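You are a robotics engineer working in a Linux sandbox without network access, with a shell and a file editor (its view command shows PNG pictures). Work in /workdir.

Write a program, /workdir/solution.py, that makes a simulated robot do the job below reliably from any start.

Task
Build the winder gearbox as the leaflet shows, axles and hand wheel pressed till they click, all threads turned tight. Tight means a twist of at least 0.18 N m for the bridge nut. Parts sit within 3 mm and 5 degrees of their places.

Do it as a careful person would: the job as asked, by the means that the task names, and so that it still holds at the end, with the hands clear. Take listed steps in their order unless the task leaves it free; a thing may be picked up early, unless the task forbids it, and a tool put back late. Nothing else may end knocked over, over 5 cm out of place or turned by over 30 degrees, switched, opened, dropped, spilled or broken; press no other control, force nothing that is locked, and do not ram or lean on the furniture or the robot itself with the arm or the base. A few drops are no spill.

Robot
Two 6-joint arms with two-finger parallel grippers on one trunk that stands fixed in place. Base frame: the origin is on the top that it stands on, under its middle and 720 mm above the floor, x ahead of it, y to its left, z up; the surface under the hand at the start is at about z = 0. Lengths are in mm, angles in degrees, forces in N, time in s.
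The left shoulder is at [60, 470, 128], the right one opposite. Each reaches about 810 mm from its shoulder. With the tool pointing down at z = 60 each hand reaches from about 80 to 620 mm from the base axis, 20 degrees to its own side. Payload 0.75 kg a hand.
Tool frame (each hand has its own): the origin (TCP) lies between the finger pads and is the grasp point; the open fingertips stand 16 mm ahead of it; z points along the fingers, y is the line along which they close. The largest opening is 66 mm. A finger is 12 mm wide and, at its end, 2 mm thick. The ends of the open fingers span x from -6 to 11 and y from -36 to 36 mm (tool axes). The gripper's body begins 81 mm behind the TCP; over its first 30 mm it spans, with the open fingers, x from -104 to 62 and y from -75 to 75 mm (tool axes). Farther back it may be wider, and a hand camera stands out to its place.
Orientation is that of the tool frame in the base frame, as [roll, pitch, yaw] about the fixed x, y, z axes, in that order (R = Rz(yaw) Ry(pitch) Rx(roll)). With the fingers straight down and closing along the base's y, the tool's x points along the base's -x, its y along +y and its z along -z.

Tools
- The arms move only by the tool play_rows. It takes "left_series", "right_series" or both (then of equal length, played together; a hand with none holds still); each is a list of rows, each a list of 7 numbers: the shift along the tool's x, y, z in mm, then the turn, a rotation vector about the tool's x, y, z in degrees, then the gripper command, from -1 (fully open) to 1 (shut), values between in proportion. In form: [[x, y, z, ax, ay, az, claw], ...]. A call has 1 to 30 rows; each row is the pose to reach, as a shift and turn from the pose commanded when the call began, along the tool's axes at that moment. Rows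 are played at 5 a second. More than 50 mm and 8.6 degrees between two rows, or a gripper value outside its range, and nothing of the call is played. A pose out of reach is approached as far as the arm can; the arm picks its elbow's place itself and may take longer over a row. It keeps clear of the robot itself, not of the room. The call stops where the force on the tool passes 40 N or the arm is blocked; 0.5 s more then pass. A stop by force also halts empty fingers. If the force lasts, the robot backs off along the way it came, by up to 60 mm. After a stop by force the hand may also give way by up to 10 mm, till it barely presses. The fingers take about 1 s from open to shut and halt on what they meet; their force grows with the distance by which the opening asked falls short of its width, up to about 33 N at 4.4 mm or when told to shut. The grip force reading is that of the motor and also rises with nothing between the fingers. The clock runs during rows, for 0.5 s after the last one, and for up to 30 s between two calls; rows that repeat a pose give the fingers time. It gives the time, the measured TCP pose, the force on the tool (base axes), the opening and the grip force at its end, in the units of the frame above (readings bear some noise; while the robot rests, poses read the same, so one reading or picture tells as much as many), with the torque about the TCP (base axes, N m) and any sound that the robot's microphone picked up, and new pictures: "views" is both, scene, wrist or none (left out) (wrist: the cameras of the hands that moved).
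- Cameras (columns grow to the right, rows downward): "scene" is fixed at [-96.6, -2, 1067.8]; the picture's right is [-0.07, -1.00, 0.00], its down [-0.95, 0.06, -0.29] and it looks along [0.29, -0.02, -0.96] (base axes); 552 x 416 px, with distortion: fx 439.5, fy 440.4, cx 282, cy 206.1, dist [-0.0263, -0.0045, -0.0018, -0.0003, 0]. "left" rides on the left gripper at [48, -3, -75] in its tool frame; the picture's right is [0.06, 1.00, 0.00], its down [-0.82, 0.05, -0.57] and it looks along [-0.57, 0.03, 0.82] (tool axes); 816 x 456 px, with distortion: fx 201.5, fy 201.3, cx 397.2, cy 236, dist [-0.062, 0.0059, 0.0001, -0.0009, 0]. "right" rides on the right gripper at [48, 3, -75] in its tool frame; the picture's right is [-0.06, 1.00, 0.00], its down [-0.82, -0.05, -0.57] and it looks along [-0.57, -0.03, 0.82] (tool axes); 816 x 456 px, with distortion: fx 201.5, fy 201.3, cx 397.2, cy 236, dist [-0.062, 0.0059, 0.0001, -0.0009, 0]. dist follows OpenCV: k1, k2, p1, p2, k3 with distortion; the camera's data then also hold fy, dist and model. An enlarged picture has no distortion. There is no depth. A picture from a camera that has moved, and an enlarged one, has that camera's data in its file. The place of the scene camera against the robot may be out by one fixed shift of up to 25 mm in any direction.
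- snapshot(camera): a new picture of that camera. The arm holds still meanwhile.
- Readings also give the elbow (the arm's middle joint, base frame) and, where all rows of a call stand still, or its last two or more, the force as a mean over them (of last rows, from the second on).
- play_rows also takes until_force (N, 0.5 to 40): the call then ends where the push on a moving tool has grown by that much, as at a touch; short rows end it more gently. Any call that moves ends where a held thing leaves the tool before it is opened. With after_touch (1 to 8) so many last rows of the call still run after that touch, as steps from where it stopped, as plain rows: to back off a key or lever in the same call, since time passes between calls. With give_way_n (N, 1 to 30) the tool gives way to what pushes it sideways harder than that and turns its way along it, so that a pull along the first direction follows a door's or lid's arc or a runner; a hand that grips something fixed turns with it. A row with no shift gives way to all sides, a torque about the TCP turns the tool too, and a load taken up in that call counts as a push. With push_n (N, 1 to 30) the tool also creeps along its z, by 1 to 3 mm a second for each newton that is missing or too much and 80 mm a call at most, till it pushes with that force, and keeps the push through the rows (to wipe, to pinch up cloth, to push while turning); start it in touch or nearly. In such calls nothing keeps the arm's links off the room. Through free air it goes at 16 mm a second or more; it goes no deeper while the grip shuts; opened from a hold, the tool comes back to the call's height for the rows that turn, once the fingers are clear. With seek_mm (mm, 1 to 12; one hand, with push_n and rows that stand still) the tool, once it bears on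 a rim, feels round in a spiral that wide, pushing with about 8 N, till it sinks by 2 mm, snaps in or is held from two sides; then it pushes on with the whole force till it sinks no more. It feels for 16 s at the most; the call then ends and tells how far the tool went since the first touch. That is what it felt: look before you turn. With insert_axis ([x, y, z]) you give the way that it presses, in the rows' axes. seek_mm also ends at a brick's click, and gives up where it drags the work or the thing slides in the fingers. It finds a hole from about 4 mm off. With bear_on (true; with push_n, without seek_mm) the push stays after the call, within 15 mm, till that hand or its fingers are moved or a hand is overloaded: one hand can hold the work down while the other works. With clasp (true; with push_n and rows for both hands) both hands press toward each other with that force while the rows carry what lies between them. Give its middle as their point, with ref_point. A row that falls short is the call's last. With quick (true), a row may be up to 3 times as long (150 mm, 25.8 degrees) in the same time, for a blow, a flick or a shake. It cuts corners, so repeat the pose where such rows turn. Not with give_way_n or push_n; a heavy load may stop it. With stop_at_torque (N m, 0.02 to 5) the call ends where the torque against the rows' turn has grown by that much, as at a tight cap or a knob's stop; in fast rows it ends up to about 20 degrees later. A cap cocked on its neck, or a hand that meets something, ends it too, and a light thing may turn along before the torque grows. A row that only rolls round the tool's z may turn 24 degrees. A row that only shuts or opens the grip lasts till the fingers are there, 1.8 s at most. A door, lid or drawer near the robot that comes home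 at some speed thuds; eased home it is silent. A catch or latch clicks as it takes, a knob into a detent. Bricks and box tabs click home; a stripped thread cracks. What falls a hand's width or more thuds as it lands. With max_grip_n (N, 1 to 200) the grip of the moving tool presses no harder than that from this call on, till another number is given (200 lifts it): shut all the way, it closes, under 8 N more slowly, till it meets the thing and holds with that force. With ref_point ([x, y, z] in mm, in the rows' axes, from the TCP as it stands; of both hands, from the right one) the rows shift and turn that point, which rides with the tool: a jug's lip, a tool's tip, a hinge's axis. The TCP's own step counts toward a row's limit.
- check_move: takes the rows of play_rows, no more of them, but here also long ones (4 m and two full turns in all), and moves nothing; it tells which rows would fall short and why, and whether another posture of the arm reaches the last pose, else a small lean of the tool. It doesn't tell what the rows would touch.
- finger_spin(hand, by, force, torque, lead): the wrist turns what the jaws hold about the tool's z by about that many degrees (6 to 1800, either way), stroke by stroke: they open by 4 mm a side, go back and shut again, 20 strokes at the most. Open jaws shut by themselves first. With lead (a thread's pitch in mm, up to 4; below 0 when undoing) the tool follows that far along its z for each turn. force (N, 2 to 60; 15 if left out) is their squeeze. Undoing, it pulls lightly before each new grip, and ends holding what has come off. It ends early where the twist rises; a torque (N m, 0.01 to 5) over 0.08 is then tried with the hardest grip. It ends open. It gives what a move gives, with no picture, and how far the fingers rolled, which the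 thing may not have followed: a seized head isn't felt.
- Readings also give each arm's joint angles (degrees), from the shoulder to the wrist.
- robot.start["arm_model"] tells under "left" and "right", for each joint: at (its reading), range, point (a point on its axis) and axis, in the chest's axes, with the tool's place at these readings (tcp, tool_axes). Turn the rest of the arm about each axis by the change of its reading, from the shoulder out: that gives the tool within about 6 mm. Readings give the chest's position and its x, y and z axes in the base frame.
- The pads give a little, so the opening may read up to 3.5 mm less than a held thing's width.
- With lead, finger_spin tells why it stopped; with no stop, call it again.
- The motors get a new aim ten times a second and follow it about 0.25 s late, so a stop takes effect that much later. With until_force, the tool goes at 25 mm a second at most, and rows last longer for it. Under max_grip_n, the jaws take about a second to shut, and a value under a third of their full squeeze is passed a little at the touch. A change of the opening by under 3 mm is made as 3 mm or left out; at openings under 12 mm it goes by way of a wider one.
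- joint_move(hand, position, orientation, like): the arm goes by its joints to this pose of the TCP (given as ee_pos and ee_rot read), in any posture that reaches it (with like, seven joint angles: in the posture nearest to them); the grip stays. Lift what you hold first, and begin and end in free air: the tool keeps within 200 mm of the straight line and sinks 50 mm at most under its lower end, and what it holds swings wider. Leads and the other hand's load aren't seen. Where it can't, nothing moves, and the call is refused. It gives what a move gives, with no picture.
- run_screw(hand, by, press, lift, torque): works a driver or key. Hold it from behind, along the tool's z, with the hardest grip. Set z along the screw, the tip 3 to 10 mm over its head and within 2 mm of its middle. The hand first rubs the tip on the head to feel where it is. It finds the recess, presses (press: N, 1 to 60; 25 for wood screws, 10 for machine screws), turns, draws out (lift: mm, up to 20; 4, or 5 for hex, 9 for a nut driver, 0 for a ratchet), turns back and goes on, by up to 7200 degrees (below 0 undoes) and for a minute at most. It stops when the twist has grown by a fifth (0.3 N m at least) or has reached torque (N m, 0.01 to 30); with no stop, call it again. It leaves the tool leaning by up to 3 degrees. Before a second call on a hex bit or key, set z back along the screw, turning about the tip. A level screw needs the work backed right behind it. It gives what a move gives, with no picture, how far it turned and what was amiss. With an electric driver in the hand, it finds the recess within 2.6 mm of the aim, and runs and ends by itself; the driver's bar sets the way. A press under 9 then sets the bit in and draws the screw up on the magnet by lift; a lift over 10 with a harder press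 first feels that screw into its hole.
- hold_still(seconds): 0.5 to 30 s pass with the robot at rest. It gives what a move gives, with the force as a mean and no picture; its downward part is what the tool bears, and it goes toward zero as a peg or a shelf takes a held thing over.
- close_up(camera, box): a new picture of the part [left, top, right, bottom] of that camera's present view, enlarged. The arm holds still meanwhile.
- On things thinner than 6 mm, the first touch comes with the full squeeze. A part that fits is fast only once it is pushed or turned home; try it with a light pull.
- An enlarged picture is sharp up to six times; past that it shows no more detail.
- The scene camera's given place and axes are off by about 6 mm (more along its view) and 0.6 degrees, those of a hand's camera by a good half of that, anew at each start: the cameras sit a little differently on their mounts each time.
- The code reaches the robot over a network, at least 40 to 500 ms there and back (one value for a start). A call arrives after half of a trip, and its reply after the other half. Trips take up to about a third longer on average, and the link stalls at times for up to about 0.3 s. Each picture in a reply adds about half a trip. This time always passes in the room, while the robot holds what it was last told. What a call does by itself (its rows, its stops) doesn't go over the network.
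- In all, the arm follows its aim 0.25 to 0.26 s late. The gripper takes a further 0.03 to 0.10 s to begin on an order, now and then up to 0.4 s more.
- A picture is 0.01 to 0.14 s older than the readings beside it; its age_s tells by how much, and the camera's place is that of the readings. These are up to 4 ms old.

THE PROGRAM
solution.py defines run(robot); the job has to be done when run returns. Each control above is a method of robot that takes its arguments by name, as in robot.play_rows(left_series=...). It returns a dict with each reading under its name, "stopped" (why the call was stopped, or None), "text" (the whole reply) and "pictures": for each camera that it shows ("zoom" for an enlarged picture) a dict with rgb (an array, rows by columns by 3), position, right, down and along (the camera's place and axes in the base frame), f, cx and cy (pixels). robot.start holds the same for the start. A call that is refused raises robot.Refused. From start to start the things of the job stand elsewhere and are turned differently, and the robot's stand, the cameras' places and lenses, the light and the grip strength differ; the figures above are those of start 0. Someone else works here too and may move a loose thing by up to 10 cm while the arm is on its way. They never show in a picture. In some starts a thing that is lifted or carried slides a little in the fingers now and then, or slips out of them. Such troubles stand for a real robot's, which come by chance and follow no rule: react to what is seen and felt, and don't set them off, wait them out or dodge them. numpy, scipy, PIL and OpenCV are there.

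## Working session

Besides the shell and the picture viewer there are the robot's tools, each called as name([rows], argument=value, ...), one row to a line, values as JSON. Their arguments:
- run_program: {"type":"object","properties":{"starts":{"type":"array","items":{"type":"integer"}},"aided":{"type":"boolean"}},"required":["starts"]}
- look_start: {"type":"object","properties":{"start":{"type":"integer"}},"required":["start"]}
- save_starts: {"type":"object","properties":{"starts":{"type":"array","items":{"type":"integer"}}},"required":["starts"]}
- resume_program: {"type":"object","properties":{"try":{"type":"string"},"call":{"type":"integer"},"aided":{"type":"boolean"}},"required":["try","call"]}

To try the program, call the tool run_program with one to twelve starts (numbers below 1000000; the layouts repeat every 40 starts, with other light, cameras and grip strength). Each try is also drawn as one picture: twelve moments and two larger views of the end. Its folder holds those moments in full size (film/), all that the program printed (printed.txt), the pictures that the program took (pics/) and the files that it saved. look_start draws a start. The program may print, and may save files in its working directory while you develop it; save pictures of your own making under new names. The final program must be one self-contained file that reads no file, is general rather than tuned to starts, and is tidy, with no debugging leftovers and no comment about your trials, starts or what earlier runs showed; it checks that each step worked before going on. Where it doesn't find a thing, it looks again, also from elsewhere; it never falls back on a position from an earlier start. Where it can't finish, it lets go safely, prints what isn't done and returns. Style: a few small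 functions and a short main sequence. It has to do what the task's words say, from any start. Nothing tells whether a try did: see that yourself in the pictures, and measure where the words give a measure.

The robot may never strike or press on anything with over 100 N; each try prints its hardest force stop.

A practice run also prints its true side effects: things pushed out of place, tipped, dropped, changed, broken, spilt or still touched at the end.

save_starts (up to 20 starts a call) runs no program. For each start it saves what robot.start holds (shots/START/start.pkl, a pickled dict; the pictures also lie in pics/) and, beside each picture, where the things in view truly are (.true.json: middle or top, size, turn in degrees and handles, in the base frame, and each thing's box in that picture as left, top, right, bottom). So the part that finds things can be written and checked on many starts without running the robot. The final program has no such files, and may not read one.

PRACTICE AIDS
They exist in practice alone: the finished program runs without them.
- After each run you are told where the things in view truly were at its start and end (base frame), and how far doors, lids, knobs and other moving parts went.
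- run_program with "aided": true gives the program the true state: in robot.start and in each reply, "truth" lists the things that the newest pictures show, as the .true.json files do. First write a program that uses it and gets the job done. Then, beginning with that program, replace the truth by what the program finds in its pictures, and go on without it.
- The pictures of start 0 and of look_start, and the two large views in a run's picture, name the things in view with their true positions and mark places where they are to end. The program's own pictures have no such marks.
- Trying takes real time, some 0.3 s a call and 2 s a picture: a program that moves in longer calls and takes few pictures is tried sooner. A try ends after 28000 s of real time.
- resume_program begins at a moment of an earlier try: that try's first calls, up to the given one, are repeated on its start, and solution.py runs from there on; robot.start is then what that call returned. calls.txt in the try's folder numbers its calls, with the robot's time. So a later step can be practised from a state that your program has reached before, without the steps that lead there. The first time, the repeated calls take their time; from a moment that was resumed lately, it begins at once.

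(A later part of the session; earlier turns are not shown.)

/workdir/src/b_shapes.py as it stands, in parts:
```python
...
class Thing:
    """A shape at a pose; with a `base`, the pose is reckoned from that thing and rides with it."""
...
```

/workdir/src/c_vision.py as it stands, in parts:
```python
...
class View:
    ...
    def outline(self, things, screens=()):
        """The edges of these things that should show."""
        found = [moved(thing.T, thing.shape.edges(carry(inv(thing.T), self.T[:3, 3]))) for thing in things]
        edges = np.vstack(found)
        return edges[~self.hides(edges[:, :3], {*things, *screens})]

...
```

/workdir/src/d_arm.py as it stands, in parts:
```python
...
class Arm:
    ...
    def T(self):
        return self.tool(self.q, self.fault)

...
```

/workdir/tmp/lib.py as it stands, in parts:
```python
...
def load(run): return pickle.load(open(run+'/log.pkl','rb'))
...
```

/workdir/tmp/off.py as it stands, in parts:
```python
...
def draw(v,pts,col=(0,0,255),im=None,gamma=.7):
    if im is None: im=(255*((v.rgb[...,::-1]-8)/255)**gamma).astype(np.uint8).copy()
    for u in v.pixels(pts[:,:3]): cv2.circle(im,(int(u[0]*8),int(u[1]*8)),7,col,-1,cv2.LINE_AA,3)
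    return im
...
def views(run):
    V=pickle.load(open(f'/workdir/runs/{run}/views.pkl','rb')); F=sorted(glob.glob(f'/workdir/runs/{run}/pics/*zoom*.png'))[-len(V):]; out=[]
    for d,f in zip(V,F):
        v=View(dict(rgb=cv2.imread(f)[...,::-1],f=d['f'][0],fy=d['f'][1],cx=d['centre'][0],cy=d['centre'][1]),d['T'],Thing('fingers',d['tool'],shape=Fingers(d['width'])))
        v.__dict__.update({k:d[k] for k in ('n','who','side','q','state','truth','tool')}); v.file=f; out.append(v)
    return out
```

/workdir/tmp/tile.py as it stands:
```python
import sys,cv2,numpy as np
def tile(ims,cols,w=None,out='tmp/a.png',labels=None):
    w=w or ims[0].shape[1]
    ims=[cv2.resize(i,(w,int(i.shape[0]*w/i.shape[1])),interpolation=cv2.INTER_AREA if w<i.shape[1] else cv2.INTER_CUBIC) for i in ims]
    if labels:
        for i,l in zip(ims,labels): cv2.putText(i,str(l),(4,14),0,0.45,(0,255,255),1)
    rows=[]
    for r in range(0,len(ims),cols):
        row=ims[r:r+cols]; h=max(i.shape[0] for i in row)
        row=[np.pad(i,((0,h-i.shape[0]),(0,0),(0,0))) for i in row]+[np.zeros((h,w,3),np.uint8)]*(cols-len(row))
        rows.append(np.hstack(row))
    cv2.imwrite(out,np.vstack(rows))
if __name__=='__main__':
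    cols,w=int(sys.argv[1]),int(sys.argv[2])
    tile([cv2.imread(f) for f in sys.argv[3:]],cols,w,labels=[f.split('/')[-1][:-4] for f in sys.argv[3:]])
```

run_program(starts=[1,3,5,8,12,15,21,24,30,39], aided=true)

```text
start 1: the program ran to its end; ended at 168 s after 66 calls; force stops 0; side effects: none; picture: runs/035_start1/film.png
truly, at the start (base frame, mm): gearbox bed middle [309.0, -28.0, 39.0], turned -91.0 degrees; short spacer middle [239.0, 295.0, 4.0], turned 74.0 degrees; medium spacer middle [159.0, 180.0, 9.0], turned -149.0 degrees; long spacer middle [214.0, 97.0, 13.0], turned 132.0 degrees; input gear middle [205.0, -313.0, 34.0], turned 73.0 degrees; double gear middle [277.0, -288.0, 9.0], turned -77.0 degrees; double gear middle [282.0, -402.0, 9.0], turned 165.0 degrees; double gear middle [137.0, -142.0, 9.0], turned -129.0 degrees; output gear middle [377.0, -245.0, 10.0], turned -63.0 degrees; pillar middle [230.0, -23.0, 24.0], turned -66.0 degrees; pillar middle [400.0, 410.0, 24.0], turned -168.0 degrees; gearbox bridge middle [400.0, -10.0, 15.0], turned -90.0 degrees; gear axle middle [350.0, 314.0, 38.0], turned -72.0 degrees; gear axle middle [362.0, 278.0, 38.0], turned -72.0 degrees; gear axle middle [373.0, 242.0, 38.0], turned -72.0 degrees; gear axle middle [385.0, 206.0, 38.0], turned -72.0 degrees
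truly, at the end (base frame, mm): gearbox bed middle [309.0, -28.0, 39.0], turned -91.0 degrees; short spacer middle [239.0, 295.0, 4.0], turned 74.0 degrees; medium spacer middle [159.0, 180.0, 9.0], turned -149.0 degrees; long spacer middle [214.0, 97.0, 13.0], turned 132.0 degrees; input gear middle [205.0, -313.0, 34.0], turned 73.0 degrees; double gear middle [277.0, -288.0, 9.0], turned -77.0 degrees; double gear middle [282.0, -402.0, 9.0], turned 165.0 degrees; double gear middle [137.0, -142.0, 9.0], turned -129.0 degrees; output gear middle [377.0, -245.0, 10.0], turned -63.0 degrees; pillar middle [230.0, -23.0, 24.0], turned -66.0 degrees; pillar middle [400.0, 410.0, 24.0], turned -168.0 degrees; gearbox bridge middle [400.0, -10.0, 15.0], turned -90.0 degrees; gear axle middle [350.0, 314.0, 38.0], turned -72.0 degrees; gear axle middle [362.0, 278.0, 38.0], turned -72.0 degrees; gear axle middle [373.0, 242.0, 38.0], turned -72.0 degrees; gear axle middle [385.0, 206.0, 38.0], turned -72.0 degrees

start 3: the program ran to its end; ended at 153 s after 70 calls; force stops 0; side effects: none; picture: runs/035_start3/film.png
truly, at the start (base frame, mm): gearbox bed middle [180.0, -137.0, 39.0], turned 144.0 degrees; short spacer middle [314.0, 312.0, 4.0], turned -148.0 degrees; medium spacer middle [193.0, 166.0, 9.0], turned -38.0 degrees; long spacer middle [233.0, 15.0, 13.0], turned -120.0 degrees; input gear middle [354.0, -472.0, 34.0], turned -33.0 degrees; double gear middle [368.0, -315.0, 9.0], turned 83.0 degrees; double gear middle [200.0, -486.0, 9.0], turned -140.0 degrees; double gear middle [149.0, -316.0, 9.0], turned -169.0 degrees; output gear middle [371.0, -402.0, 10.0], turned -91.0 degrees; pillar middle [318.0, 351.0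, 24.0], turned 94.0 degrees; pillar middle [189.0, 99.0, 24.0], turned 99.0 degrees; gearbox bridge middle [374.0, -105.0, 15.0], turned -100.0 degrees; gear axle middle [374.0, 219.0, 38.0], turned -84.0 degrees; gear axle middle [378.0, 181.0, 38.0], turned -84.0 degrees; gear axle middle [382.0, 143.0, 38.0], turned -84.0 degrees; gear axle middle [385.0, 105.0, 38.0], turned -84.0 degrees
truly, at the end (base frame, mm): gearbox bed middle [180.0, -137.0, 39.0], turned 144.0 degrees; short spacer middle [314.0, 312.0, 4.0], turned -148.0 degrees; medium spacer middle [193.0, 166.0, 9.0], turned -38.0 degrees; long spacer middle [233.0, 15.0, 13.0], turned -120.0 degrees; input gear middle [354.0, -472.0, 34.0], turned -33.0 degrees; double gear middle [368.0, -315.0, 9.0], turned 83.0 degrees; double gear middle [200.0, -486.0, 9.0], turned -140.0 degrees; double gear middle [149.0, -316.0, 9.0], turned -169.0 degrees; output gear middle [371.0, -402.0, 10.0], turned -91.0 degrees; pillar middle [318.0, 351.0, 24.0], turned 94.0 degrees; pillar middle [189.0, 99.0, 24.0], turned 99.0 degrees; gearbox bridge middle [374.0, -105.0, 15.0], turned -100.0 degrees; gear axle middle [374.0, 219.0, 38.0], turned -84.0 degrees; gear axle middle [378.0, 181.0, 38.0], turned -84.0 degrees; gear axle middle [382.0, 143.0, 38.0], turned -84.0 degrees; gear axle middle [385.0, 105.0, 38.0], turned -84.0 degrees

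start 5: the program ran to its end; ended at 119 s after 54 calls; force stops 0; side effects: none; picture: runs/035_start5/film.png
truly, at the start (base frame, mm): gearbox bed middle [277.0, 22.0, 39.0], turned -103.0 degrees; short spacer middle [372.0, 398.0, 4.0], turned 58.0 degrees; medium spacer middle [289.0, 392.0, 9.0], turned -62.0 degrees; long spacer middle [310.0, 258.0, 13.0], turned -161.0 degrees; input gear middle [253.0, -177.0, 34.0], turned 6.0 degrees; double gear middle [355.0, -214.0, 9.0], turned -35.0 degrees; double gear middle [182.0, -398.0, 9.0], turned 114.0 degrees; double gear middle [335.0, -438.0, 9.0], turned 144.0 degrees; output gear middle [374.0, -327.0, 10.0], turned -57.0 degrees; pillar middle [257.0, 298.0, 24.0], turned -141.0 degrees; pillar middle [164.0, 362.0, 24.0], turned -23.0 degrees; gearbox bridge middle [389.0, 11.0, 15.0], turned -93.0 degrees; gear axle middle [397.0, 348.0, 38.0], turned -88.0 degrees; gear axle middle [399.0, 310.0, 38.0], turned -88.0 degrees; gear axle middle [400.0, 272.0, 38.0], turned -88.0 degrees; gear axle middle [402.0, 234.0, 38.0], turned -88.0 degrees
truly, at the end (base frame, mm): gearbox bed middle [277.0, 22.0, 39.0], turned -103.0 degrees; short spacer middle [372.0, 398.0, 4.0], turned 58.0 degrees; medium spacer middle [289.0, 392.0, 9.0], turned -62.0 degrees; long spacer middle [310.0, 258.0, 13.0], turned -161.0 degrees; input gear middle [253.0, -177.0, 34.0], turned 6.0 degrees; double gear middle [355.0, -214.0, 9.0], turned -35.0 degrees; double gear middle [182.0, -398.0, 9.0], turned 114.0 degrees; double gear middle [335.0, -438.0, 9.0], turned 144.0 degrees; output gear middle [374.0, -327.0, 10.0], turned -57.0 degrees; pillar middle [257.0, 298.0, 24.0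], turned -141.0 degrees; pillar middle [164.0, 362.0, 24.0], turned -23.0 degrees; gearbox bridge middle [389.0, 11.0, 15.0], turned -93.0 degrees; gear axle middle [397.0, 348.0, 38.0], turned -88.0 degrees; gear axle middle [399.0, 310.0, 38.0], turned -88.0 degrees; gear axle middle [400.0, 272.0, 38.0], turned -88.0 degrees; gear axle middle [402.0, 234.0, 38.0], turned -88.0 degrees

start 8: the program ran to its end; ended at 139 s after 54 calls; force stops 0; side effects: none; picture: runs/035_start8/film.png
truly, at the start (base frame, mm): gearbox bed middle [287.0, -13.0, 39.0], turned -91.0 degrees; short spacer middle [296.0, 424.0, 4.0], turned -78.0 degrees; medium spacer middle [287.0, 227.0, 9.0], turned -65.0 degrees; long spacer middle [324.0, 286.0, 13.0], turned -64.0 degrees; input gear middle [318.0, -413.0, 34.0], turned -102.0 degrees; double gear middle [193.0, -479.0, 9.0], turned -145.0 degrees; double gear middle [356.0, -315.0, 9.0], turned -136.0 degrees; double gear middle [222.0, -195.0, 9.0], turned 143.0 degrees; output gear middle [119.0, -266.0, 10.0], turned -4.0 degrees; pillar middle [94.0, 177.0, 24.0], turned 152.0 degrees; pillar middle [365.0, 101.0, 24.0], turned -11.0 degrees; gearbox bridge middle [386.0, -109.0, 15.0], turned -87.0 degrees; gear axle middle [400.0, 314.0, 38.0], turned -88.0 degrees; gear axle middle [401.0, 276.0, 38.0], turned -88.0 degrees; gear axle middle [402.0, 238.0, 38.0], turned -88.0 degrees; gear axle middle [403.0, 200.0, 38.0], turned -88.0 degrees
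truly, at the end (base frame, mm): gearbox bed middle [287.0, -13.0, 39.0], turned -91.0 degrees; short spacer middle [296.0, 424.0, 4.0], turned -78.0 degrees; medium spacer middle [287.0, 227.0, 9.0], turned -65.0 degrees; long spacer middle [324.0, 286.0, 13.0], turned -64.0 degrees; input gear middle [318.0, -413.0, 34.0], turned -102.0 degrees; double gear middle [193.0, -479.0, 9.0], turned -145.0 degrees; double gear middle [356.0, -315.0, 9.0], turned -136.0 degrees; double gear middle [222.0, -195.0, 9.0], turned 143.0 degrees; output gear middle [119.0, -266.0, 10.0], turned -4.0 degrees; pillar middle [94.0, 177.0, 24.0], turned 152.0 degrees; pillar middle [365.0, 101.0, 24.0], turned -11.0 degrees; gearbox bridge middle [386.0, -109.0, 15.0], turned -87.0 degrees; gear axle middle [400.0, 314.0, 38.0], turned -88.0 degrees; gear axle middle [401.0, 276.0, 38.0], turned -88.0 degrees; gear axle middle [402.0, 238.0, 38.0], turned -88.0 degrees; gear axle middle [403.0, 200.0, 38.0], turned -88.0 degrees

start 12: the program ran to its end; ended at 121 s after 56 calls; force stops 0; side effects: none; picture: runs/035_start12/film.png
truly, at the start (base frame, mm): gearbox bed middle [203.0, 41.0, 39.0], turned -93.0 degrees; short spacer middle [227.0, 352.0, 4.0], turned -31.0 degrees; medium spacer middle [185.0, 319.0, 9.0], turned -103.0 degrees; long spacer middle [279.0, 286.0, 13.0], turned -163.0 degrees; input gear middle [115.0, -162.0, 34.0], turned 7.0 degrees; double gear middle [256.0, -194.0, 9.0], turned -90.0 degrees; double gear middle [341.0, -147.0, 9.0], turned 163.0 degrees; double gear middle [92.0, -233.0, 9.0], turned 129.0 degrees; output gear middle [296.0, -334.0, 10.0], turned 96.0 degrees; pillar middle [255.0, 319.0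, 24.0], turned 118.0 degrees; pillar middle [125.0, 371.0, 24.0], turned 141.0 degrees; gearbox bridge middle [319.0, 32.0, 15.0], turned -74.0 degrees; gear axle middle [336.0, 380.0, 38.0], turned -90.0 degrees; gear axle middle [336.0, 342.0, 38.0], turned -90.0 degrees; gear axle middle [336.0, 304.0, 38.0], turned -90.0 degrees; gear axle middle [335.0, 266.0, 38.0], turned -90.0 degrees
truly, at the end (base frame, mm): gearbox bed middle [203.0, 41.0, 39.0], turned -93.0 degrees; short spacer middle [227.0, 352.0, 4.0], turned -31.0 degrees; medium spacer middle [185.0, 319.0, 9.0], turned -103.0 degrees; long spacer middle [279.0, 286.0, 13.0], turned -163.0 degrees; input gear middle [115.0, -162.0, 34.0], turned 7.0 degrees; double gear middle [256.0, -194.0, 9.0], turned -90.0 degrees; double gear middle [341.0, -147.0, 9.0], turned 163.0 degrees; double gear middle [92.0, -233.0, 9.0], turned 129.0 degrees; output gear middle [296.0, -334.0, 10.0], turned 96.0 degrees; pillar middle [255.0, 319.0, 24.0], turned 118.0 degrees; pillar middle [125.0, 371.0, 24.0], turned 141.0 degrees; gearbox bridge middle [319.0, 32.0, 15.0], turned -74.0 degrees; gear axle middle [336.0, 380.0, 38.0], turned -90.0 degrees; gear axle middle [336.0, 342.0, 38.0], turned -90.0 degrees; gear axle middle [336.0, 304.0, 38.0], turned -90.0 degrees; gear axle middle [335.0, 266.0, 38.0], turned -90.0 degrees

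start 15: the program ran to its end; ended at 122 s after 54 calls; force stops 0; side effects: none; picture: runs/035_start15/film.png
truly, at the start (base frame, mm): gearbox bed middle [261.0, 2.0, 39.0], turned -91.0 degrees; short spacer middle [236.0, 223.0, 4.0], turned 10.0 degrees; medium spacer middle [333.0, 111.0, 9.0], turned -99.0 degrees; long spacer middle [136.0, 65.0, 13.0], turned -103.0 degrees; input gear middle [408.0, -523.0, 34.0], turned -164.0 degrees; double gear middle [279.0, -417.0, 9.0], turned 42.0 degrees; double gear middle [341.0, -337.0, 9.0], turned -94.0 degrees; double gear middle [182.0, -278.0, 9.0], turned -84.0 degrees; output gear middle [172.0, -181.0, 10.0], turned -63.0 degrees; pillar middle [297.0, 442.0, 24.0], turned 140.0 degrees; gearbox bridge middle [391.0, -13.0, 15.0], turned -82.0 degrees; gear axle middle [342.0, 343.0, 38.0], turned -78.0 degrees; gear axle middle [350.0, 306.0, 38.0], turned -78.0 degrees; gear axle middle [358.0, 269.0, 38.0], turned -78.0 degrees; gear axle middle [366.0, 232.0, 38.0], turned -78.0 degrees; gear axle middle [373.0, 194.0, 38.0], turned -78.0 degrees
truly, at the end (base frame, mm): gearbox bed middle [261.0, 2.0, 39.0], turned -91.0 degrees; short spacer middle [236.0, 223.0, 4.0], turned 10.0 degrees; medium spacer middle [333.0, 111.0, 9.0], turned -99.0 degrees; long spacer middle [136.0, 65.0, 13.0], turned -103.0 degrees; input gear middle [408.0, -523.0, 34.0], turned -164.0 degrees; double gear middle [279.0, -417.0, 9.0], turned 42.0 degrees; double gear middle [341.0, -337.0, 9.0], turned -94.0 degrees; double gear middle [182.0, -278.0, 9.0], turned -84.0 degrees; output gear middle [172.0, -181.0, 10.0], turned -63.0 degrees; pillar middle [297.0, 442.0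, 24.0], turned 140.0 degrees; gearbox bridge middle [391.0, -13.0, 15.0], turned -82.0 degrees; gear axle middle [342.0, 343.0, 38.0], turned -78.0 degrees; gear axle middle [350.0, 306.0, 38.0], turned -78.0 degrees; gear axle middle [358.0, 269.0, 38.0], turned -78.0 degrees; gear axle middle [366.0, 232.0, 38.0], turned -78.0 degrees; gear axle middle [373.0, 194.0, 38.0], turned -78.0 degrees

start 21: the program ran to its end; ended at 175 s after 70 calls; force stops 0; side effects: none; picture: runs/035_start21/film.png
truly, at the start (base frame, mm): gearbox bed middle [167.0, -171.0, 39.0], turned -148.0 degrees; short spacer middle [396.0, 47.0, 4.0], turned 163.0 degrees; medium spacer middle [243.0, -27.0, 9.0], turned 172.0 degrees; long spacer middle [312.0, 97.0, 13.0], turned -64.0 degrees; input gear middle [246.0, -400.0, 34.0], turned 83.0 degrees; double gear middle [353.0, -281.0, 9.0], turned -88.0 degrees; double gear middle [223.0, -485.0, 9.0], turned -8.0 degrees; double gear middle [349.0, -352.0, 9.0], turned -100.0 degrees; output gear middle [167.0, -324.0, 10.0], turned -140.0 degrees; pillar middle [217.0, 229.0, 24.0], turned -2.0 degrees; pillar middle [183.0, 63.0, 24.0], turned -133.0 degrees; gearbox bridge middle [400.0, -110.0, 15.0], turned -90.0 degrees; gear axle middle [404.0, 250.0, 38.0], turned -98.0 degrees; gear axle middle [399.0, 212.0, 38.0], turned -98.0 degrees; gear axle middle [394.0, 174.0, 38.0], turned -98.0 degrees; gear axle middle [389.0, 137.0, 38.0], turned -98.0 degrees
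truly, at the end (base frame, mm): gearbox bed middle [167.0, -171.0, 39.0], turned -148.0 degrees; short spacer middle [396.0, 47.0, 4.0], turned 163.0 degrees; medium spacer middle [243.0, -27.0, 9.0], turned 172.0 degrees; long spacer middle [312.0, 97.0, 13.0], turned -64.0 degrees; input gear middle [246.0, -400.0, 34.0], turned 83.0 degrees; double gear middle [353.0, -281.0, 9.0], turned -88.0 degrees; double gear middle [223.0, -485.0, 9.0], turned -8.0 degrees; double gear middle [349.0, -352.0, 9.0], turned -100.0 degrees; output gear middle [167.0, -324.0, 10.0], turned -140.0 degrees; pillar middle [217.0, 229.0, 24.0], turned -2.0 degrees; pillar middle [183.0, 63.0, 24.0], turned -133.0 degrees; gearbox bridge middle [400.0, -110.0, 15.0], turned -90.0 degrees; gear axle middle [404.0, 250.0, 38.0], turned -98.0 degrees; gear axle middle [399.0, 212.0, 38.0], turned -98.0 degrees; gear axle middle [394.0, 174.0, 38.0], turned -98.0 degrees; gear axle middle [389.0, 137.0, 38.0], turned -98.0 degrees

start 24: the program ran to its end; ended at 130 s after 57 calls; force stops 0; side effects: none; picture: runs/035_start24/film.png
truly, at the start (base frame, mm): gearbox bed middle [208.0, -175.0, 39.0], turned -100.0 degrees; short spacer middle [223.0, 193.0, 4.0], turned 129.0 degrees; medium spacer middle [98.0, -79.0, 9.0], turned 26.0 degrees; long spacer middle [309.0, 141.0, 13.0], turned 91.0 degrees; input gear middle [360.0, -408.0, 34.0], turned 45.0 degrees; double gear middle [201.0, -441.0, 9.0], turned 14.0 degrees; double gear middle [315.0, -318.0, 9.0], turned 13.0 degrees; double gear middle [179.0, -595.0, 9.0], turned -77.0 degrees; output gear middle [385.0, -589.0, 10.0], turned 132.0 degrees; pillar middle [300.0, 211.0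, 24.0], turned 128.0 degrees; pillar middle [238.0, 99.0, 24.0], turned -142.0 degrees; gearbox bridge middle [389.0, -95.0, 15.0], turned -86.0 degrees; gear axle middle [386.0, 225.0, 38.0], turned -87.0 degrees; gear axle middle [388.0, 187.0, 38.0], turned -87.0 degrees; gear axle middle [390.0, 149.0, 38.0], turned -87.0 degrees; gear axle middle [391.0, 111.0, 38.0], turned -87.0 degrees
truly, at the end (base frame, mm): gearbox bed middle [208.0, -175.0, 39.0], turned -100.0 degrees; short spacer middle [223.0, 193.0, 4.0], turned 129.0 degrees; medium spacer middle [98.0, -79.0, 9.0], turned 26.0 degrees; long spacer middle [309.0, 141.0, 13.0], turned 91.0 degrees; input gear middle [360.0, -408.0, 34.0], turned 45.0 degrees; double gear middle [201.0, -441.0, 9.0], turned 14.0 degrees; double gear middle [315.0, -318.0, 9.0], turned 13.0 degrees; double gear middle [179.0, -595.0, 9.0], turned -77.0 degrees; output gear middle [385.0, -589.0, 10.0], turned 132.0 degrees; pillar middle [300.0, 211.0, 24.0], turned 128.0 degrees; pillar middle [238.0, 99.0, 24.0], turned -142.0 degrees; gearbox bridge middle [389.0, -95.0, 15.0], turned -86.0 degrees; gear axle middle [386.0, 225.0, 38.0], turned -87.0 degrees; gear axle middle [388.0, 187.0, 38.0], turned -87.0 degrees; gear axle middle [390.0, 149.0, 38.0], turned -87.0 degrees; gear axle middle [391.0, 111.0, 38.0], turned -87.0 degrees

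start 30: the program ran to its end; ended at 121 s after 54 calls; force stops 0; side effects: none; picture: runs/035_start30/film.png
truly, at the start (base frame, mm): gearbox bed middle [297.0, -2.0, 39.0], turned -93.0 degrees; short spacer middle [227.0, 122.0, 4.0], turned 7.0 degrees; medium spacer middle [319.0, 167.0, 9.0], turned -24.0 degrees; long spacer middle [263.0, 184.0, 13.0], turned -42.0 degrees; input gear middle [257.0, -310.0, 34.0], turned 66.0 degrees; double gear middle [303.0, -200.0, 9.0], turned -63.0 degrees; double gear middle [187.0, -358.0, 9.0], turned -168.0 degrees; double gear middle [313.0, -517.0, 9.0], turned -126.0 degrees; output gear middle [402.0, -305.0, 10.0], turned -70.0 degrees; pillar middle [302.0, 260.0, 24.0], turned 53.0 degrees; pillar middle [220.0, 172.0, 24.0], turned -165.0 degrees; gearbox bridge middle [394.0, -8.0, 15.0], turned -85.0 degrees; gear axle middle [403.0, 393.0, 38.0], turned -93.0 degrees; gear axle middle [401.0, 355.0, 38.0], turned -93.0 degrees; gear axle middle [398.0, 317.0, 38.0], turned -93.0 degrees; gear axle middle [396.0, 279.0, 38.0], turned -93.0 degrees
truly, at the end (base frame, mm): gearbox bed middle [297.0, -2.0, 39.0], turned -93.0 degrees; short spacer middle [227.0, 122.0, 4.0], turned 7.0 degrees; medium spacer middle [319.0, 167.0, 9.0], turned -24.0 degrees; long spacer middle [263.0, 184.0, 13.0], turned -42.0 degrees; input gear middle [257.0, -310.0, 34.0], turned 66.0 degrees; double gear middle [303.0, -200.0, 9.0], turned -63.0 degrees; double gear middle [187.0, -358.0, 9.0], turned -168.0 degrees; double gear middle [313.0, -517.0, 9.0], turned -126.0 degrees; output gear middle [402.0, -305.0, 10.0], turned -70.0 degrees; pillar middle [302.0, 260.0, 24.0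], turned 53.0 degrees; pillar middle [220.0, 172.0, 24.0], turned -165.0 degrees; gearbox bridge middle [394.0, -8.0, 15.0], turned -85.0 degrees; gear axle middle [403.0, 393.0, 38.0], turned -93.0 degrees; gear axle middle [401.0, 355.0, 38.0], turned -93.0 degrees; gear axle middle [398.0, 317.0, 38.0], turned -93.0 degrees; gear axle middle [396.0, 279.0, 38.0], turned -93.0 degrees

start 39: the program ran to its end; ended at 133 s after 58 calls; force stops 0; side effects: none; picture: runs/035_start39/film.png
truly, at the start (base frame, mm): gearbox bed middle [115.0, -40.0, 39.0], turned 83.0 degrees; short spacer middle [185.0, 314.0, 4.0], turned -17.0 degrees; medium spacer middle [364.0, 396.0, 9.0], turned 154.0 degrees; long spacer middle [221.0, 162.0, 13.0], turned 166.0 degrees; input gear middle [205.0, -458.0, 34.0], turned 31.0 degrees; double gear middle [245.0, -143.0, 9.0], turned 13.0 degrees; double gear middle [305.0, -259.0, 9.0], turned -12.0 degrees; double gear middle [10.0, -170.0, 9.0], turned -97.0 degrees; output gear middle [329.0, -363.0, 10.0], turned 59.0 degrees; pillar middle [197.0, -87.0, 24.0], turned 69.0 degrees; pillar middle [204.0, -39.0, 24.0], turned -120.0 degrees; gearbox bridge middle [327.0, -29.0, 15.0], turned -98.0 degrees; gear axle middle [347.0, 310.0, 38.0], turned -98.0 degrees; gear axle middle [342.0, 272.0, 38.0], turned -98.0 degrees; gear axle middle [336.0, 234.0, 38.0], turned -98.0 degrees; gear axle middle [330.0, 197.0, 38.0], turned -98.0 degrees
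truly, at the end (base frame, mm): gearbox bed middle [115.0, -40.0, 39.0], turned 83.0 degrees; short spacer middle [185.0, 314.0, 4.0], turned -17.0 degrees; medium spacer middle [364.0, 396.0, 9.0], turned 154.0 degrees; long spacer middle [221.0, 162.0, 13.0], turned 166.0 degrees; input gear middle [205.0, -458.0, 34.0], turned 31.0 degrees; double gear middle [245.0, -143.0, 9.0], turned 13.0 degrees; double gear middle [305.0, -259.0, 9.0], turned -12.0 degrees; double gear middle [10.0, -170.0, 9.0], turned -97.0 degrees; output gear middle [329.0, -363.0, 10.0], turned 59.0 degrees; pillar middle [197.0, -87.0, 24.0], turned 69.0 degrees; pillar middle [204.0, -39.0, 24.0], turned -120.0 degrees; gearbox bridge middle [327.0, -29.0, 15.0], turned -98.0 degrees; gear axle middle [347.0, 310.0, 38.0], turned -98.0 degrees; gear axle middle [342.0, 272.0, 38.0], turned -98.0 degrees; gear axle middle [336.0, 234.0, 38.0], turned -98.0 degrees; gear axle middle [330.0, 197.0, 38.0], turned -98.0 degrees
```

```bash
cd /workdir; for r in runs/035_*; do echo $r; grep -v "rings" $r/out.txt | cut -c1-330; grep rings $r/out.txt | awk '{printf "%s ", $3}'; echo; done
```

```text
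runs/035_start1
[19]   fit find_fingers 124 1.00 [ 0.57 -0.61 -0.06  0.1  -0.05 -0.18] at [280.19  52.28 186.65]
[33]   fit find_fingers 124 0.97 [-0.32  0.27  1.85 -0.08  0.01  0.15] at [282.1  -97.85 186.21]
[44] 8 [-0.33 -0.04 -0.51 -2.59 -3.95 -0.91  1.08  1.41  0.44  0.63 -0.04 -0.02] [-2.04 -0.51  0.81  0.13  1.42 -1.9   0.12 -0.29 -0.21 -0.36 -0.17 -0.04] [316.29 -35.84   0.    -0.    -0.   -92.7 ] [array([ 0.41, -0.43,  0.06, -0.1 ,  0.05,  0.18]), array([-1.68, -0.23,  1.15,  0.08, -0.01, -0.15])]
[44] ===== calibrated t 113.80
[66] ===== end t 167.30
0.47 0.20 0.02 0.16 -0.14 0.81 0.53 0.71 0.32 0.61 0.47 0.80 0.55 0.79 0.76 0.77 
runs/035_start12
[7]   fit find_fingers 124 1.00 [ 0.89 -0.34  0.08 -0.08 -0.    0.15] at [177.93  96.96 183.52]
[22]   fit find_fingers 124 0.99 [ 0.98  0.81 -0.53 -0.04 -0.03  0.04] at [186.47 -21.43 182.23]
[33] 8 [-0.51 -0.3   0.48  1.32  0.3  -0.43 -0.31 -0.38  0.33 -0.1  -0.02 -0.01] [-0.95 -0.42  0.08  1.7   2.1  -3.05  0.12 -0.26  0.28 -0.12  0.1  -0.06] [199.62  42.37   0.    -0.    -0.   -93.06] [array([ 3.12,  3.36, -1.58,  0.08,  0.  , -0.15]), array([ 3.  , -0.79, -3.97,  0.04,  0.03, -0.04])]
[33] ===== calibrated t 74.40
[56] ===== end t 121.30
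0.80 0.77 0.79 0.50 0.77 0.83 0.82 0.44 0.78 0.68 0.79 
runs/035_start15
[7]   fit find_fingers 124 0.99 [-0.04 -0.14  2.98  0.06  0.02 -0.1 ] at [234.48  81.58 183.42]
[21]   fit find_fingers 124 0.98 [ 0.27  0.07  1.2   0.02 -0.02 -0.05] at [245.78 -67.01 190.36]
[32] 9 [-0.25  0.24 -0.11  0.71 -3.46  1.73 -0.29 -0.2   0.11  0.19 -0.21  0.03] [-0.5  -0.08  0.08  0.87 -3.37 -1.28 -0.25  0.01 -0.05 -0.11  0.04 -0.02] [274.22   1.45   0.    -0.    -0.   -90.69] [array([ 4.04,  1.13,  0.02, -0.06, -0.02,  0.1 ]), array([-2.28,  2.92,  3.3 , -0.02,  0.02,  0.05])]
[32] ===== calibrated t 74.90
[54] ===== end t 121.60
0.76 0.65 0.80 0.50 0.73 0.82 0.74 0.54 0.76 0.77 0.78 
runs/035_start21
[21]   fit find_fingers 124 0.98 [-0.04  0.46  0.69  0.04 -0.01 -0.05] at [149.89 -17.04 185.99]
[36]   fit find_fingers 124 0.98 [ 0.95  0.66 -1.29 -0.01 -0.03  0.  ] at [ 149.11 -244.54  190.84]
[47] 8 [-0.73  0.45  0.12  2.36 -1.25 -0.89 -0.27  0.23 -0.71 -0.04 -0.06 -0.02] [ 0.19  0.16 -0.64  1.17 -0.75  1.46  0.43  0.37 -0.15  0.07 -0.02  0.03] [ 169.72 -171.08    0.     -0.     -0.   -147.75] [array([ 1.03,  0.52, -2.19, -0.04,  0.01,  0.05]), array([-3.95, -0.66,  7.3 ,  0.01,  0.03, -0.  ])]
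[47] ===== calibrated t 119.50
[70] ===== end t 173.90
0.23 -0.16 0.16 0.26 -0.05 -2.15 0.75 0.76 0.54 -0.82 0.77 0.17 0.79 0.78 0.61 0.76 0.79 
runs/035_start24
[9]   fit find_fingers 124 0.96 [ 1.1  -0.1  -0.53 -0.04 -0.    0.08] at [180.55 -12.72 184.23]
[24]   fit find_fingers 124 1.00 [ 0.85  0.26 -2.    0.09 -0.01 -0.2 ] at [ 175.81 -243.08  181.99]
[35] 8 [ 0.06 -1.07  0.35 -0.74  0.35 -0.32  0.63  0.56  1.05  0.09 -0.13 -0.01] [-1.15  0.07 -0.55  2.85  1.35  2.91 -0.66 -0.07  0.46  0.22  0.17  0.06] [ 207.57 -171.81    0.     -0.     -0.    -99.79] [array([ 2.89, -1.89, -2.47,  0.04,  0.  , -0.08]), array([ 1.15, -0.3 , -2.5 , -0.09,  0.01,  0.2 ])]
[35] ===== calibrated t 82.40
[57] ===== end t 130.20
-0.99 0.69 0.70 0.57 0.26 0.77 0.26 0.81 0.57 0.80 0.77 0.77 
runs/035_start3
[21]   fit find_fingers 124 1.00 [ 0.86 -0.06 -1.46  0.01 -0.04 -0.04] at [152.27 -10.42 189.5 ]
[36]   fit find_fingers 124 1.00 [ 0.19 -0.49  0.67  0.12 -0.02 -0.26] at [ 158.45 -212.91  183.71]
[47] 9 [-0.31 -0.37 -0.14 -1.41 -0.78  5.1   0.43  0.53 -0.36  0.23  0.04  0.1 ] [ 0.23 -0.01 -0.01 -0.73  0.72  2.48  0.34  0.79 -0.27  0.12 -0.09  0.05] [ 177.68 -138.95    0.      0.      0.    144.13] [array([-5.87, -0.95,  1.47, -0.01,  0.04,  0.04]), array([-3.19, -0.57, -0.66, -0.12,  0.02,  0.26])]
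[47] ===== calibrated t 106.60
[70] ===== end t 153.00
0.24 0.41 0.16 0.06 0.18 0.47 0.77 0.71 0.02 0.73 0.76 0.76 0.57 0.81 0.84 0.77 0.75 
runs/035_start30
[7]   fit find_fingers 124 0.99 [ 0.56 -0.34  0.24 -0.09 -0.02  0.17] at [267.82  59.59 188.77]
[21]   fit find_fingers 124 0.99 [ 0.29  0.61  0.55 -0.01 -0.01 -0.01] at [271.81 -60.72 183.76]
[32] 9 [-1.09  0.67 -0.25  1.9  -0.45  1.06 -0.29 -0.47 -0.85 -0.24  0.11  0.02] [ 0.91 -0.02  0.1  -2.44  0.56  1.54 -0.35  0.42 -0.11 -0.01  0.05  0.03] [294.58  -2.93   0.    -0.    -0.   -93.05] [array([ 3.43, -2.64, -1.75,  0.09,  0.02, -0.17]), array([ 3.71, -2.6 , -2.05,  0.01,  0.01,  0.01])]
[32] ===== calibrated t 75.10
[54] ===== end t 121.10
0.81 0.79 0.81 0.50 0.78 0.80 0.81 0.54 0.78 0.74 0.79 
runs/035_start39
[9]   fit find_fingers 124 0.99 [-0.05  0.87  0.68  0.   -0.03  0.01] at [128.5   38.19 191.89]
[24]   fit find_fingers 124 0.96 [ 0.72 -0.53 -0.84  0.11 -0.   -0.24] at [  98.78 -122.58  188.83]
[35] 10 [ 1.38 -0.06 -0.21 -4.19  0.32 -1.79  0.38  0.25 -0.16 -0.   -0.02 -0.03] [ 0.4  -0.05 -0.11 -2.27  0.71  1.67  0.24 -0.28  0.52 -0.11 -0.12  0.03] [117.26 -43.38   0.     0.     0.    83.43] [array([ 1.04, -1.87,  0.82, -0.  ,  0.03, -0.01]), array([-3.71, -2.53,  3.85, -0.11,  0.  ,  0.24])]
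[35] ===== calibrated t 83.60
[58] ===== end t 132.70
-0.00 0.71 0.72 0.78 0.54 0.76 0.79 0.83 0.68 0.57 0.69 0.67 
runs/035_start5
[7]   fit find_fingers 124 0.95 [-0.52 -0.06  3.57  0.04 -0.02 -0.05] at [251.54  95.37 177.43]
[21]   fit find_fingers 124 1.00 [-0.08  0.25  2.39  0.01 -0.01 -0.04] at [247.89 -46.12 188.68]
[32] 6 [-1.39 -0.34  0.11 -0.8  -0.77 -1.66  0.08  0.35  0.32 -0.07 -0.05 -0.03] [ 1.11 -1.71 -1.1  -0.27  0.05 -1.28 -0.   -0.   -0.01  0.01  0.   -0.02] [ 266.67   16.72    0.     -0.     -0.   -104.06] [array([ 2.51,  0.05, -5.07, -0.04,  0.02,  0.05]), array([-0.92, -0.26, -0.89, -0.01,  0.01,  0.04])]
[32] ===== calibrated t 73.70
[54] ===== end t 118.70
0.72 0.74 0.79 0.60 0.78 0.82 0.67 0.23 0.25 0.24 -0.07 
runs/035_start8
[7]   fit find_fingers 124 1.00 [-0.06 -0.5   1.59  0.02  0.01 -0.02] at [266.75  54.94 191.94]
[21]   fit find_fingers 124 0.99 [-0.43  0.16  2.86  0.14 -0.03 -0.27] at [248.83 -83.31 183.13]
[32] 8 [ 1.3  -0.3   0.37 -2.01  0.44  1.21  0.42  0.2   0.05  0.12 -0.28  0.02] [-0.28 -0.25 -0.34  1.9  -0.74 -0.48  0.03 -0.71  0.39 -0.07  0.07 -0.01] [289.78 -11.62   0.    -0.    -0.   -90.45] [array([ 0.06,  0.5 , -0.09, -0.02, -0.01,  0.02]), array([ 2.42, -1.21, -2.86, -0.14,  0.03,  0.27])]
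[32] ===== calibrated t 84.50
[54] ===== end t 138.00
0.79 0.78 0.79 0.44 0.83 0.80 0.75 0.38 0.75 0.76 0.78 
```

```bash
cd /workdir; python3 tmp/tile.py 4 480 $(ls runs/035_start5/pics/*zoom.png | head -13 | tail -12)
```

```text
(no output)
```

View /workdir/tmp/a.png

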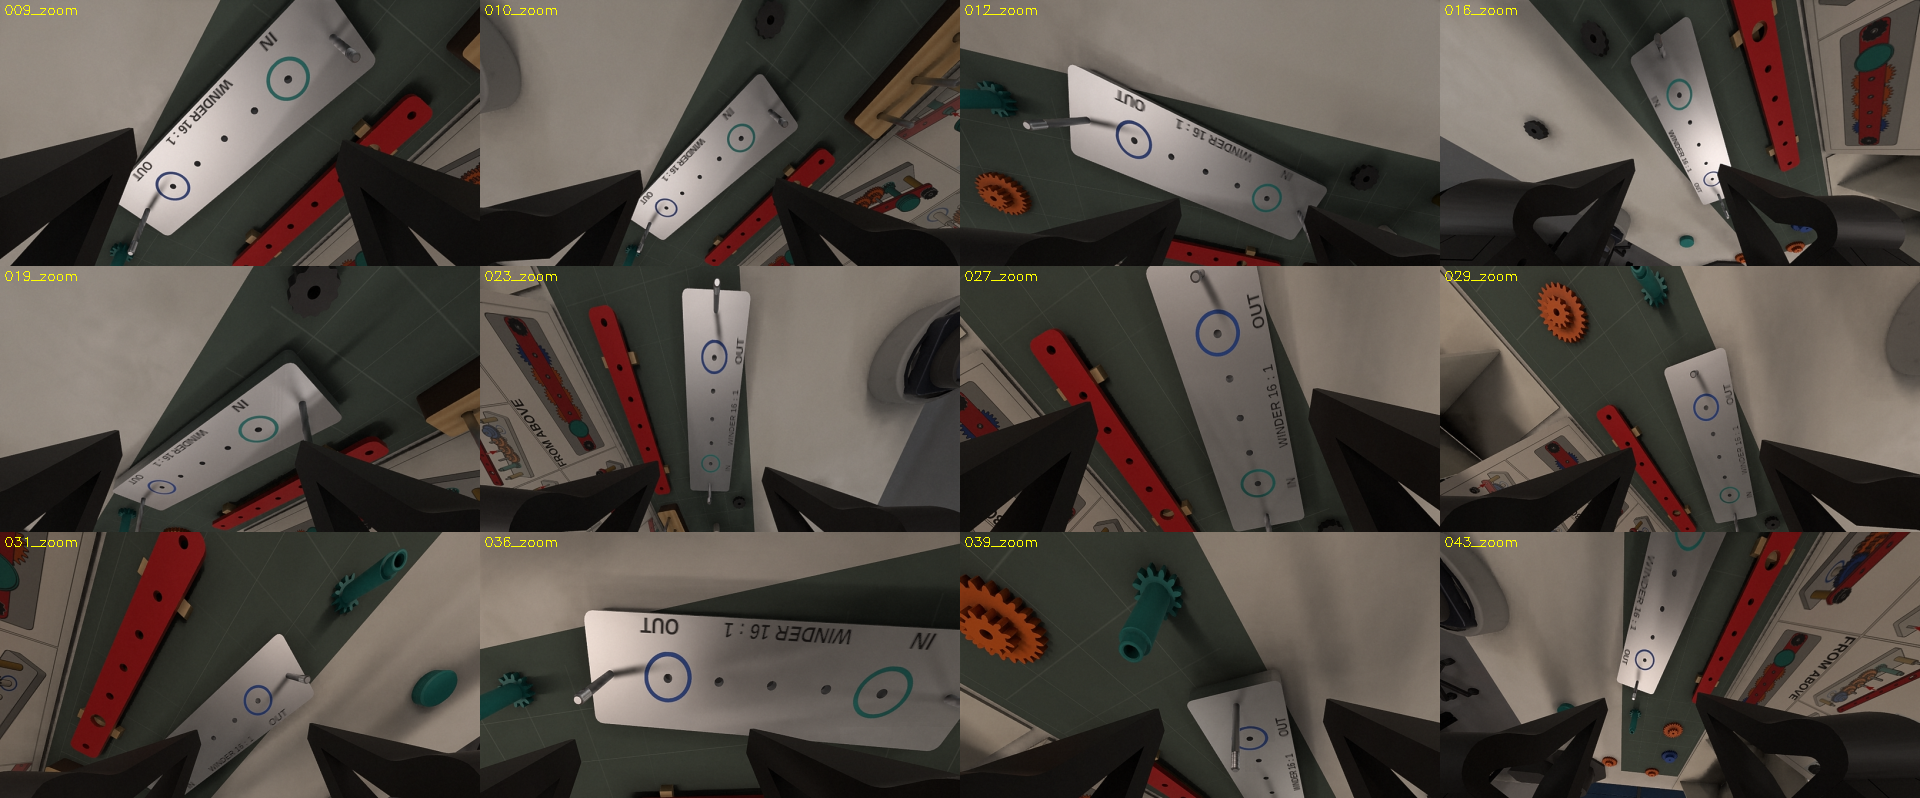

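```bash
cd /workdir; grep rings runs/035_start5/out.txt | tail -6 | cut -c1-150; cat > tmp/t32.py <<'EOF'
exec(open('/workdir/tmp/off.py').read())
V=views('035_start5')
ims=[]
for v in V[7:13]:
    bed=Thing('bed',v.state['things'][0][1]); print(v.n,v.who,v.side,v.q,v.T[:3,3],bed.place)
    ims.append(draw(v,v.outline([bed])))
cv2.imwrite('tmp/a.png',np.vstack([np.hstack([cv2.resize(i,(600,335)) for i in ims[k:k+3]]) for k in (0,3)]))
L=pickle.load(open('runs/035_start5/log.pkl','rb'))
for i,(n,k,r) in enumerate(L):
    if 19<i<33 and n!='close_up': print(i,n,r['right_joint angles'],r['stopped'],[l for l in r['text'].split('\n') if not l.startswith(('left','right','chest','time'))])
EOF
python3 tmp/t32.py
```

```text
[18] rings 0.82 [array([294.,  95.,   0.]), array([259.5, -47.5,   0. ])]
[22] rings 0.67 [array([246., -22.,   0.]), array([274.5, 129.5,   0. ])]
[24] rings 0.23 [array([478.5, 327.5,   0. ]), array([424.5, 186.5,   0. ])]
[27] rings 0.25 [array([213., 128.,   0.]), array([250.5, -14.5,   0. ])]
[29] rings 0.24 [array([228. , 180.5,   0. ]), array([270.,  38.,   0.])]
[32] rings -0.07 [array([ 165. , -455.5,    0. ]), array([ 291., -442.,    0.])]
21 find_fingers -1 [66.06 21.67 64.25 -0.   93.58  0.16] [227.05 -85.86 280.58] [277.2  21.5   0. ]
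22 calibrate -1 [66.06 21.67 64.25 -0.   93.58  0.16] [227.65 -85.11 281.48] [277.2  21.5   0. ]
24 calibrate -1 [ 66.03  27.95  66.91  -0.01  86.76 -68.56] [285.04 -54.18 233.47] [267.91  17.1    0.  ]
27 calibrate -1 [66.03 28.17 67.24  0.16 87.19 70.8 ] [205.21 -15.56 230.23] [267.91  17.1    0.  ]
29 calibrate -1 [ 66.41  -7.53 123.74  -0.01  41.69   1.49] [ 172.19 -195.19  181.08] [267.91  17.1    0.  ]
32 calibrate -1 [ 65.74  32.03  49.45   0.19 101.13 140.71] [247.43  33.8  289.82] [267.91  17.1    0.  ]
20 play_rows [66.0, 21.8, 0.0, 64.2, 0.0, 93.6, 0.1] None []
23 play_rows [66.0, 28.1, 0.0, 66.8, 0.0, 86.8, -68.6] None []
25 play_rows [66.0, 28.2, 0.0, 67.2, 0.2, 87.1, 70.7] None []
26 play_rows [66.0, 28.2, 0.0, 67.2, 0.2, 87.1, 70.7] None []
28 play_rows [66.4, -7.4, 0.0, 123.7, 0.0, 41.7, 1.5] None []
30 play_rows [65.8, 32.1, 0.0, 49.4, 0.2, 101.0, 140.7] None []
31 play_rows [65.8, 32.1, 0.0, 49.4, 0.2, 101.0, 140.7] None []
```

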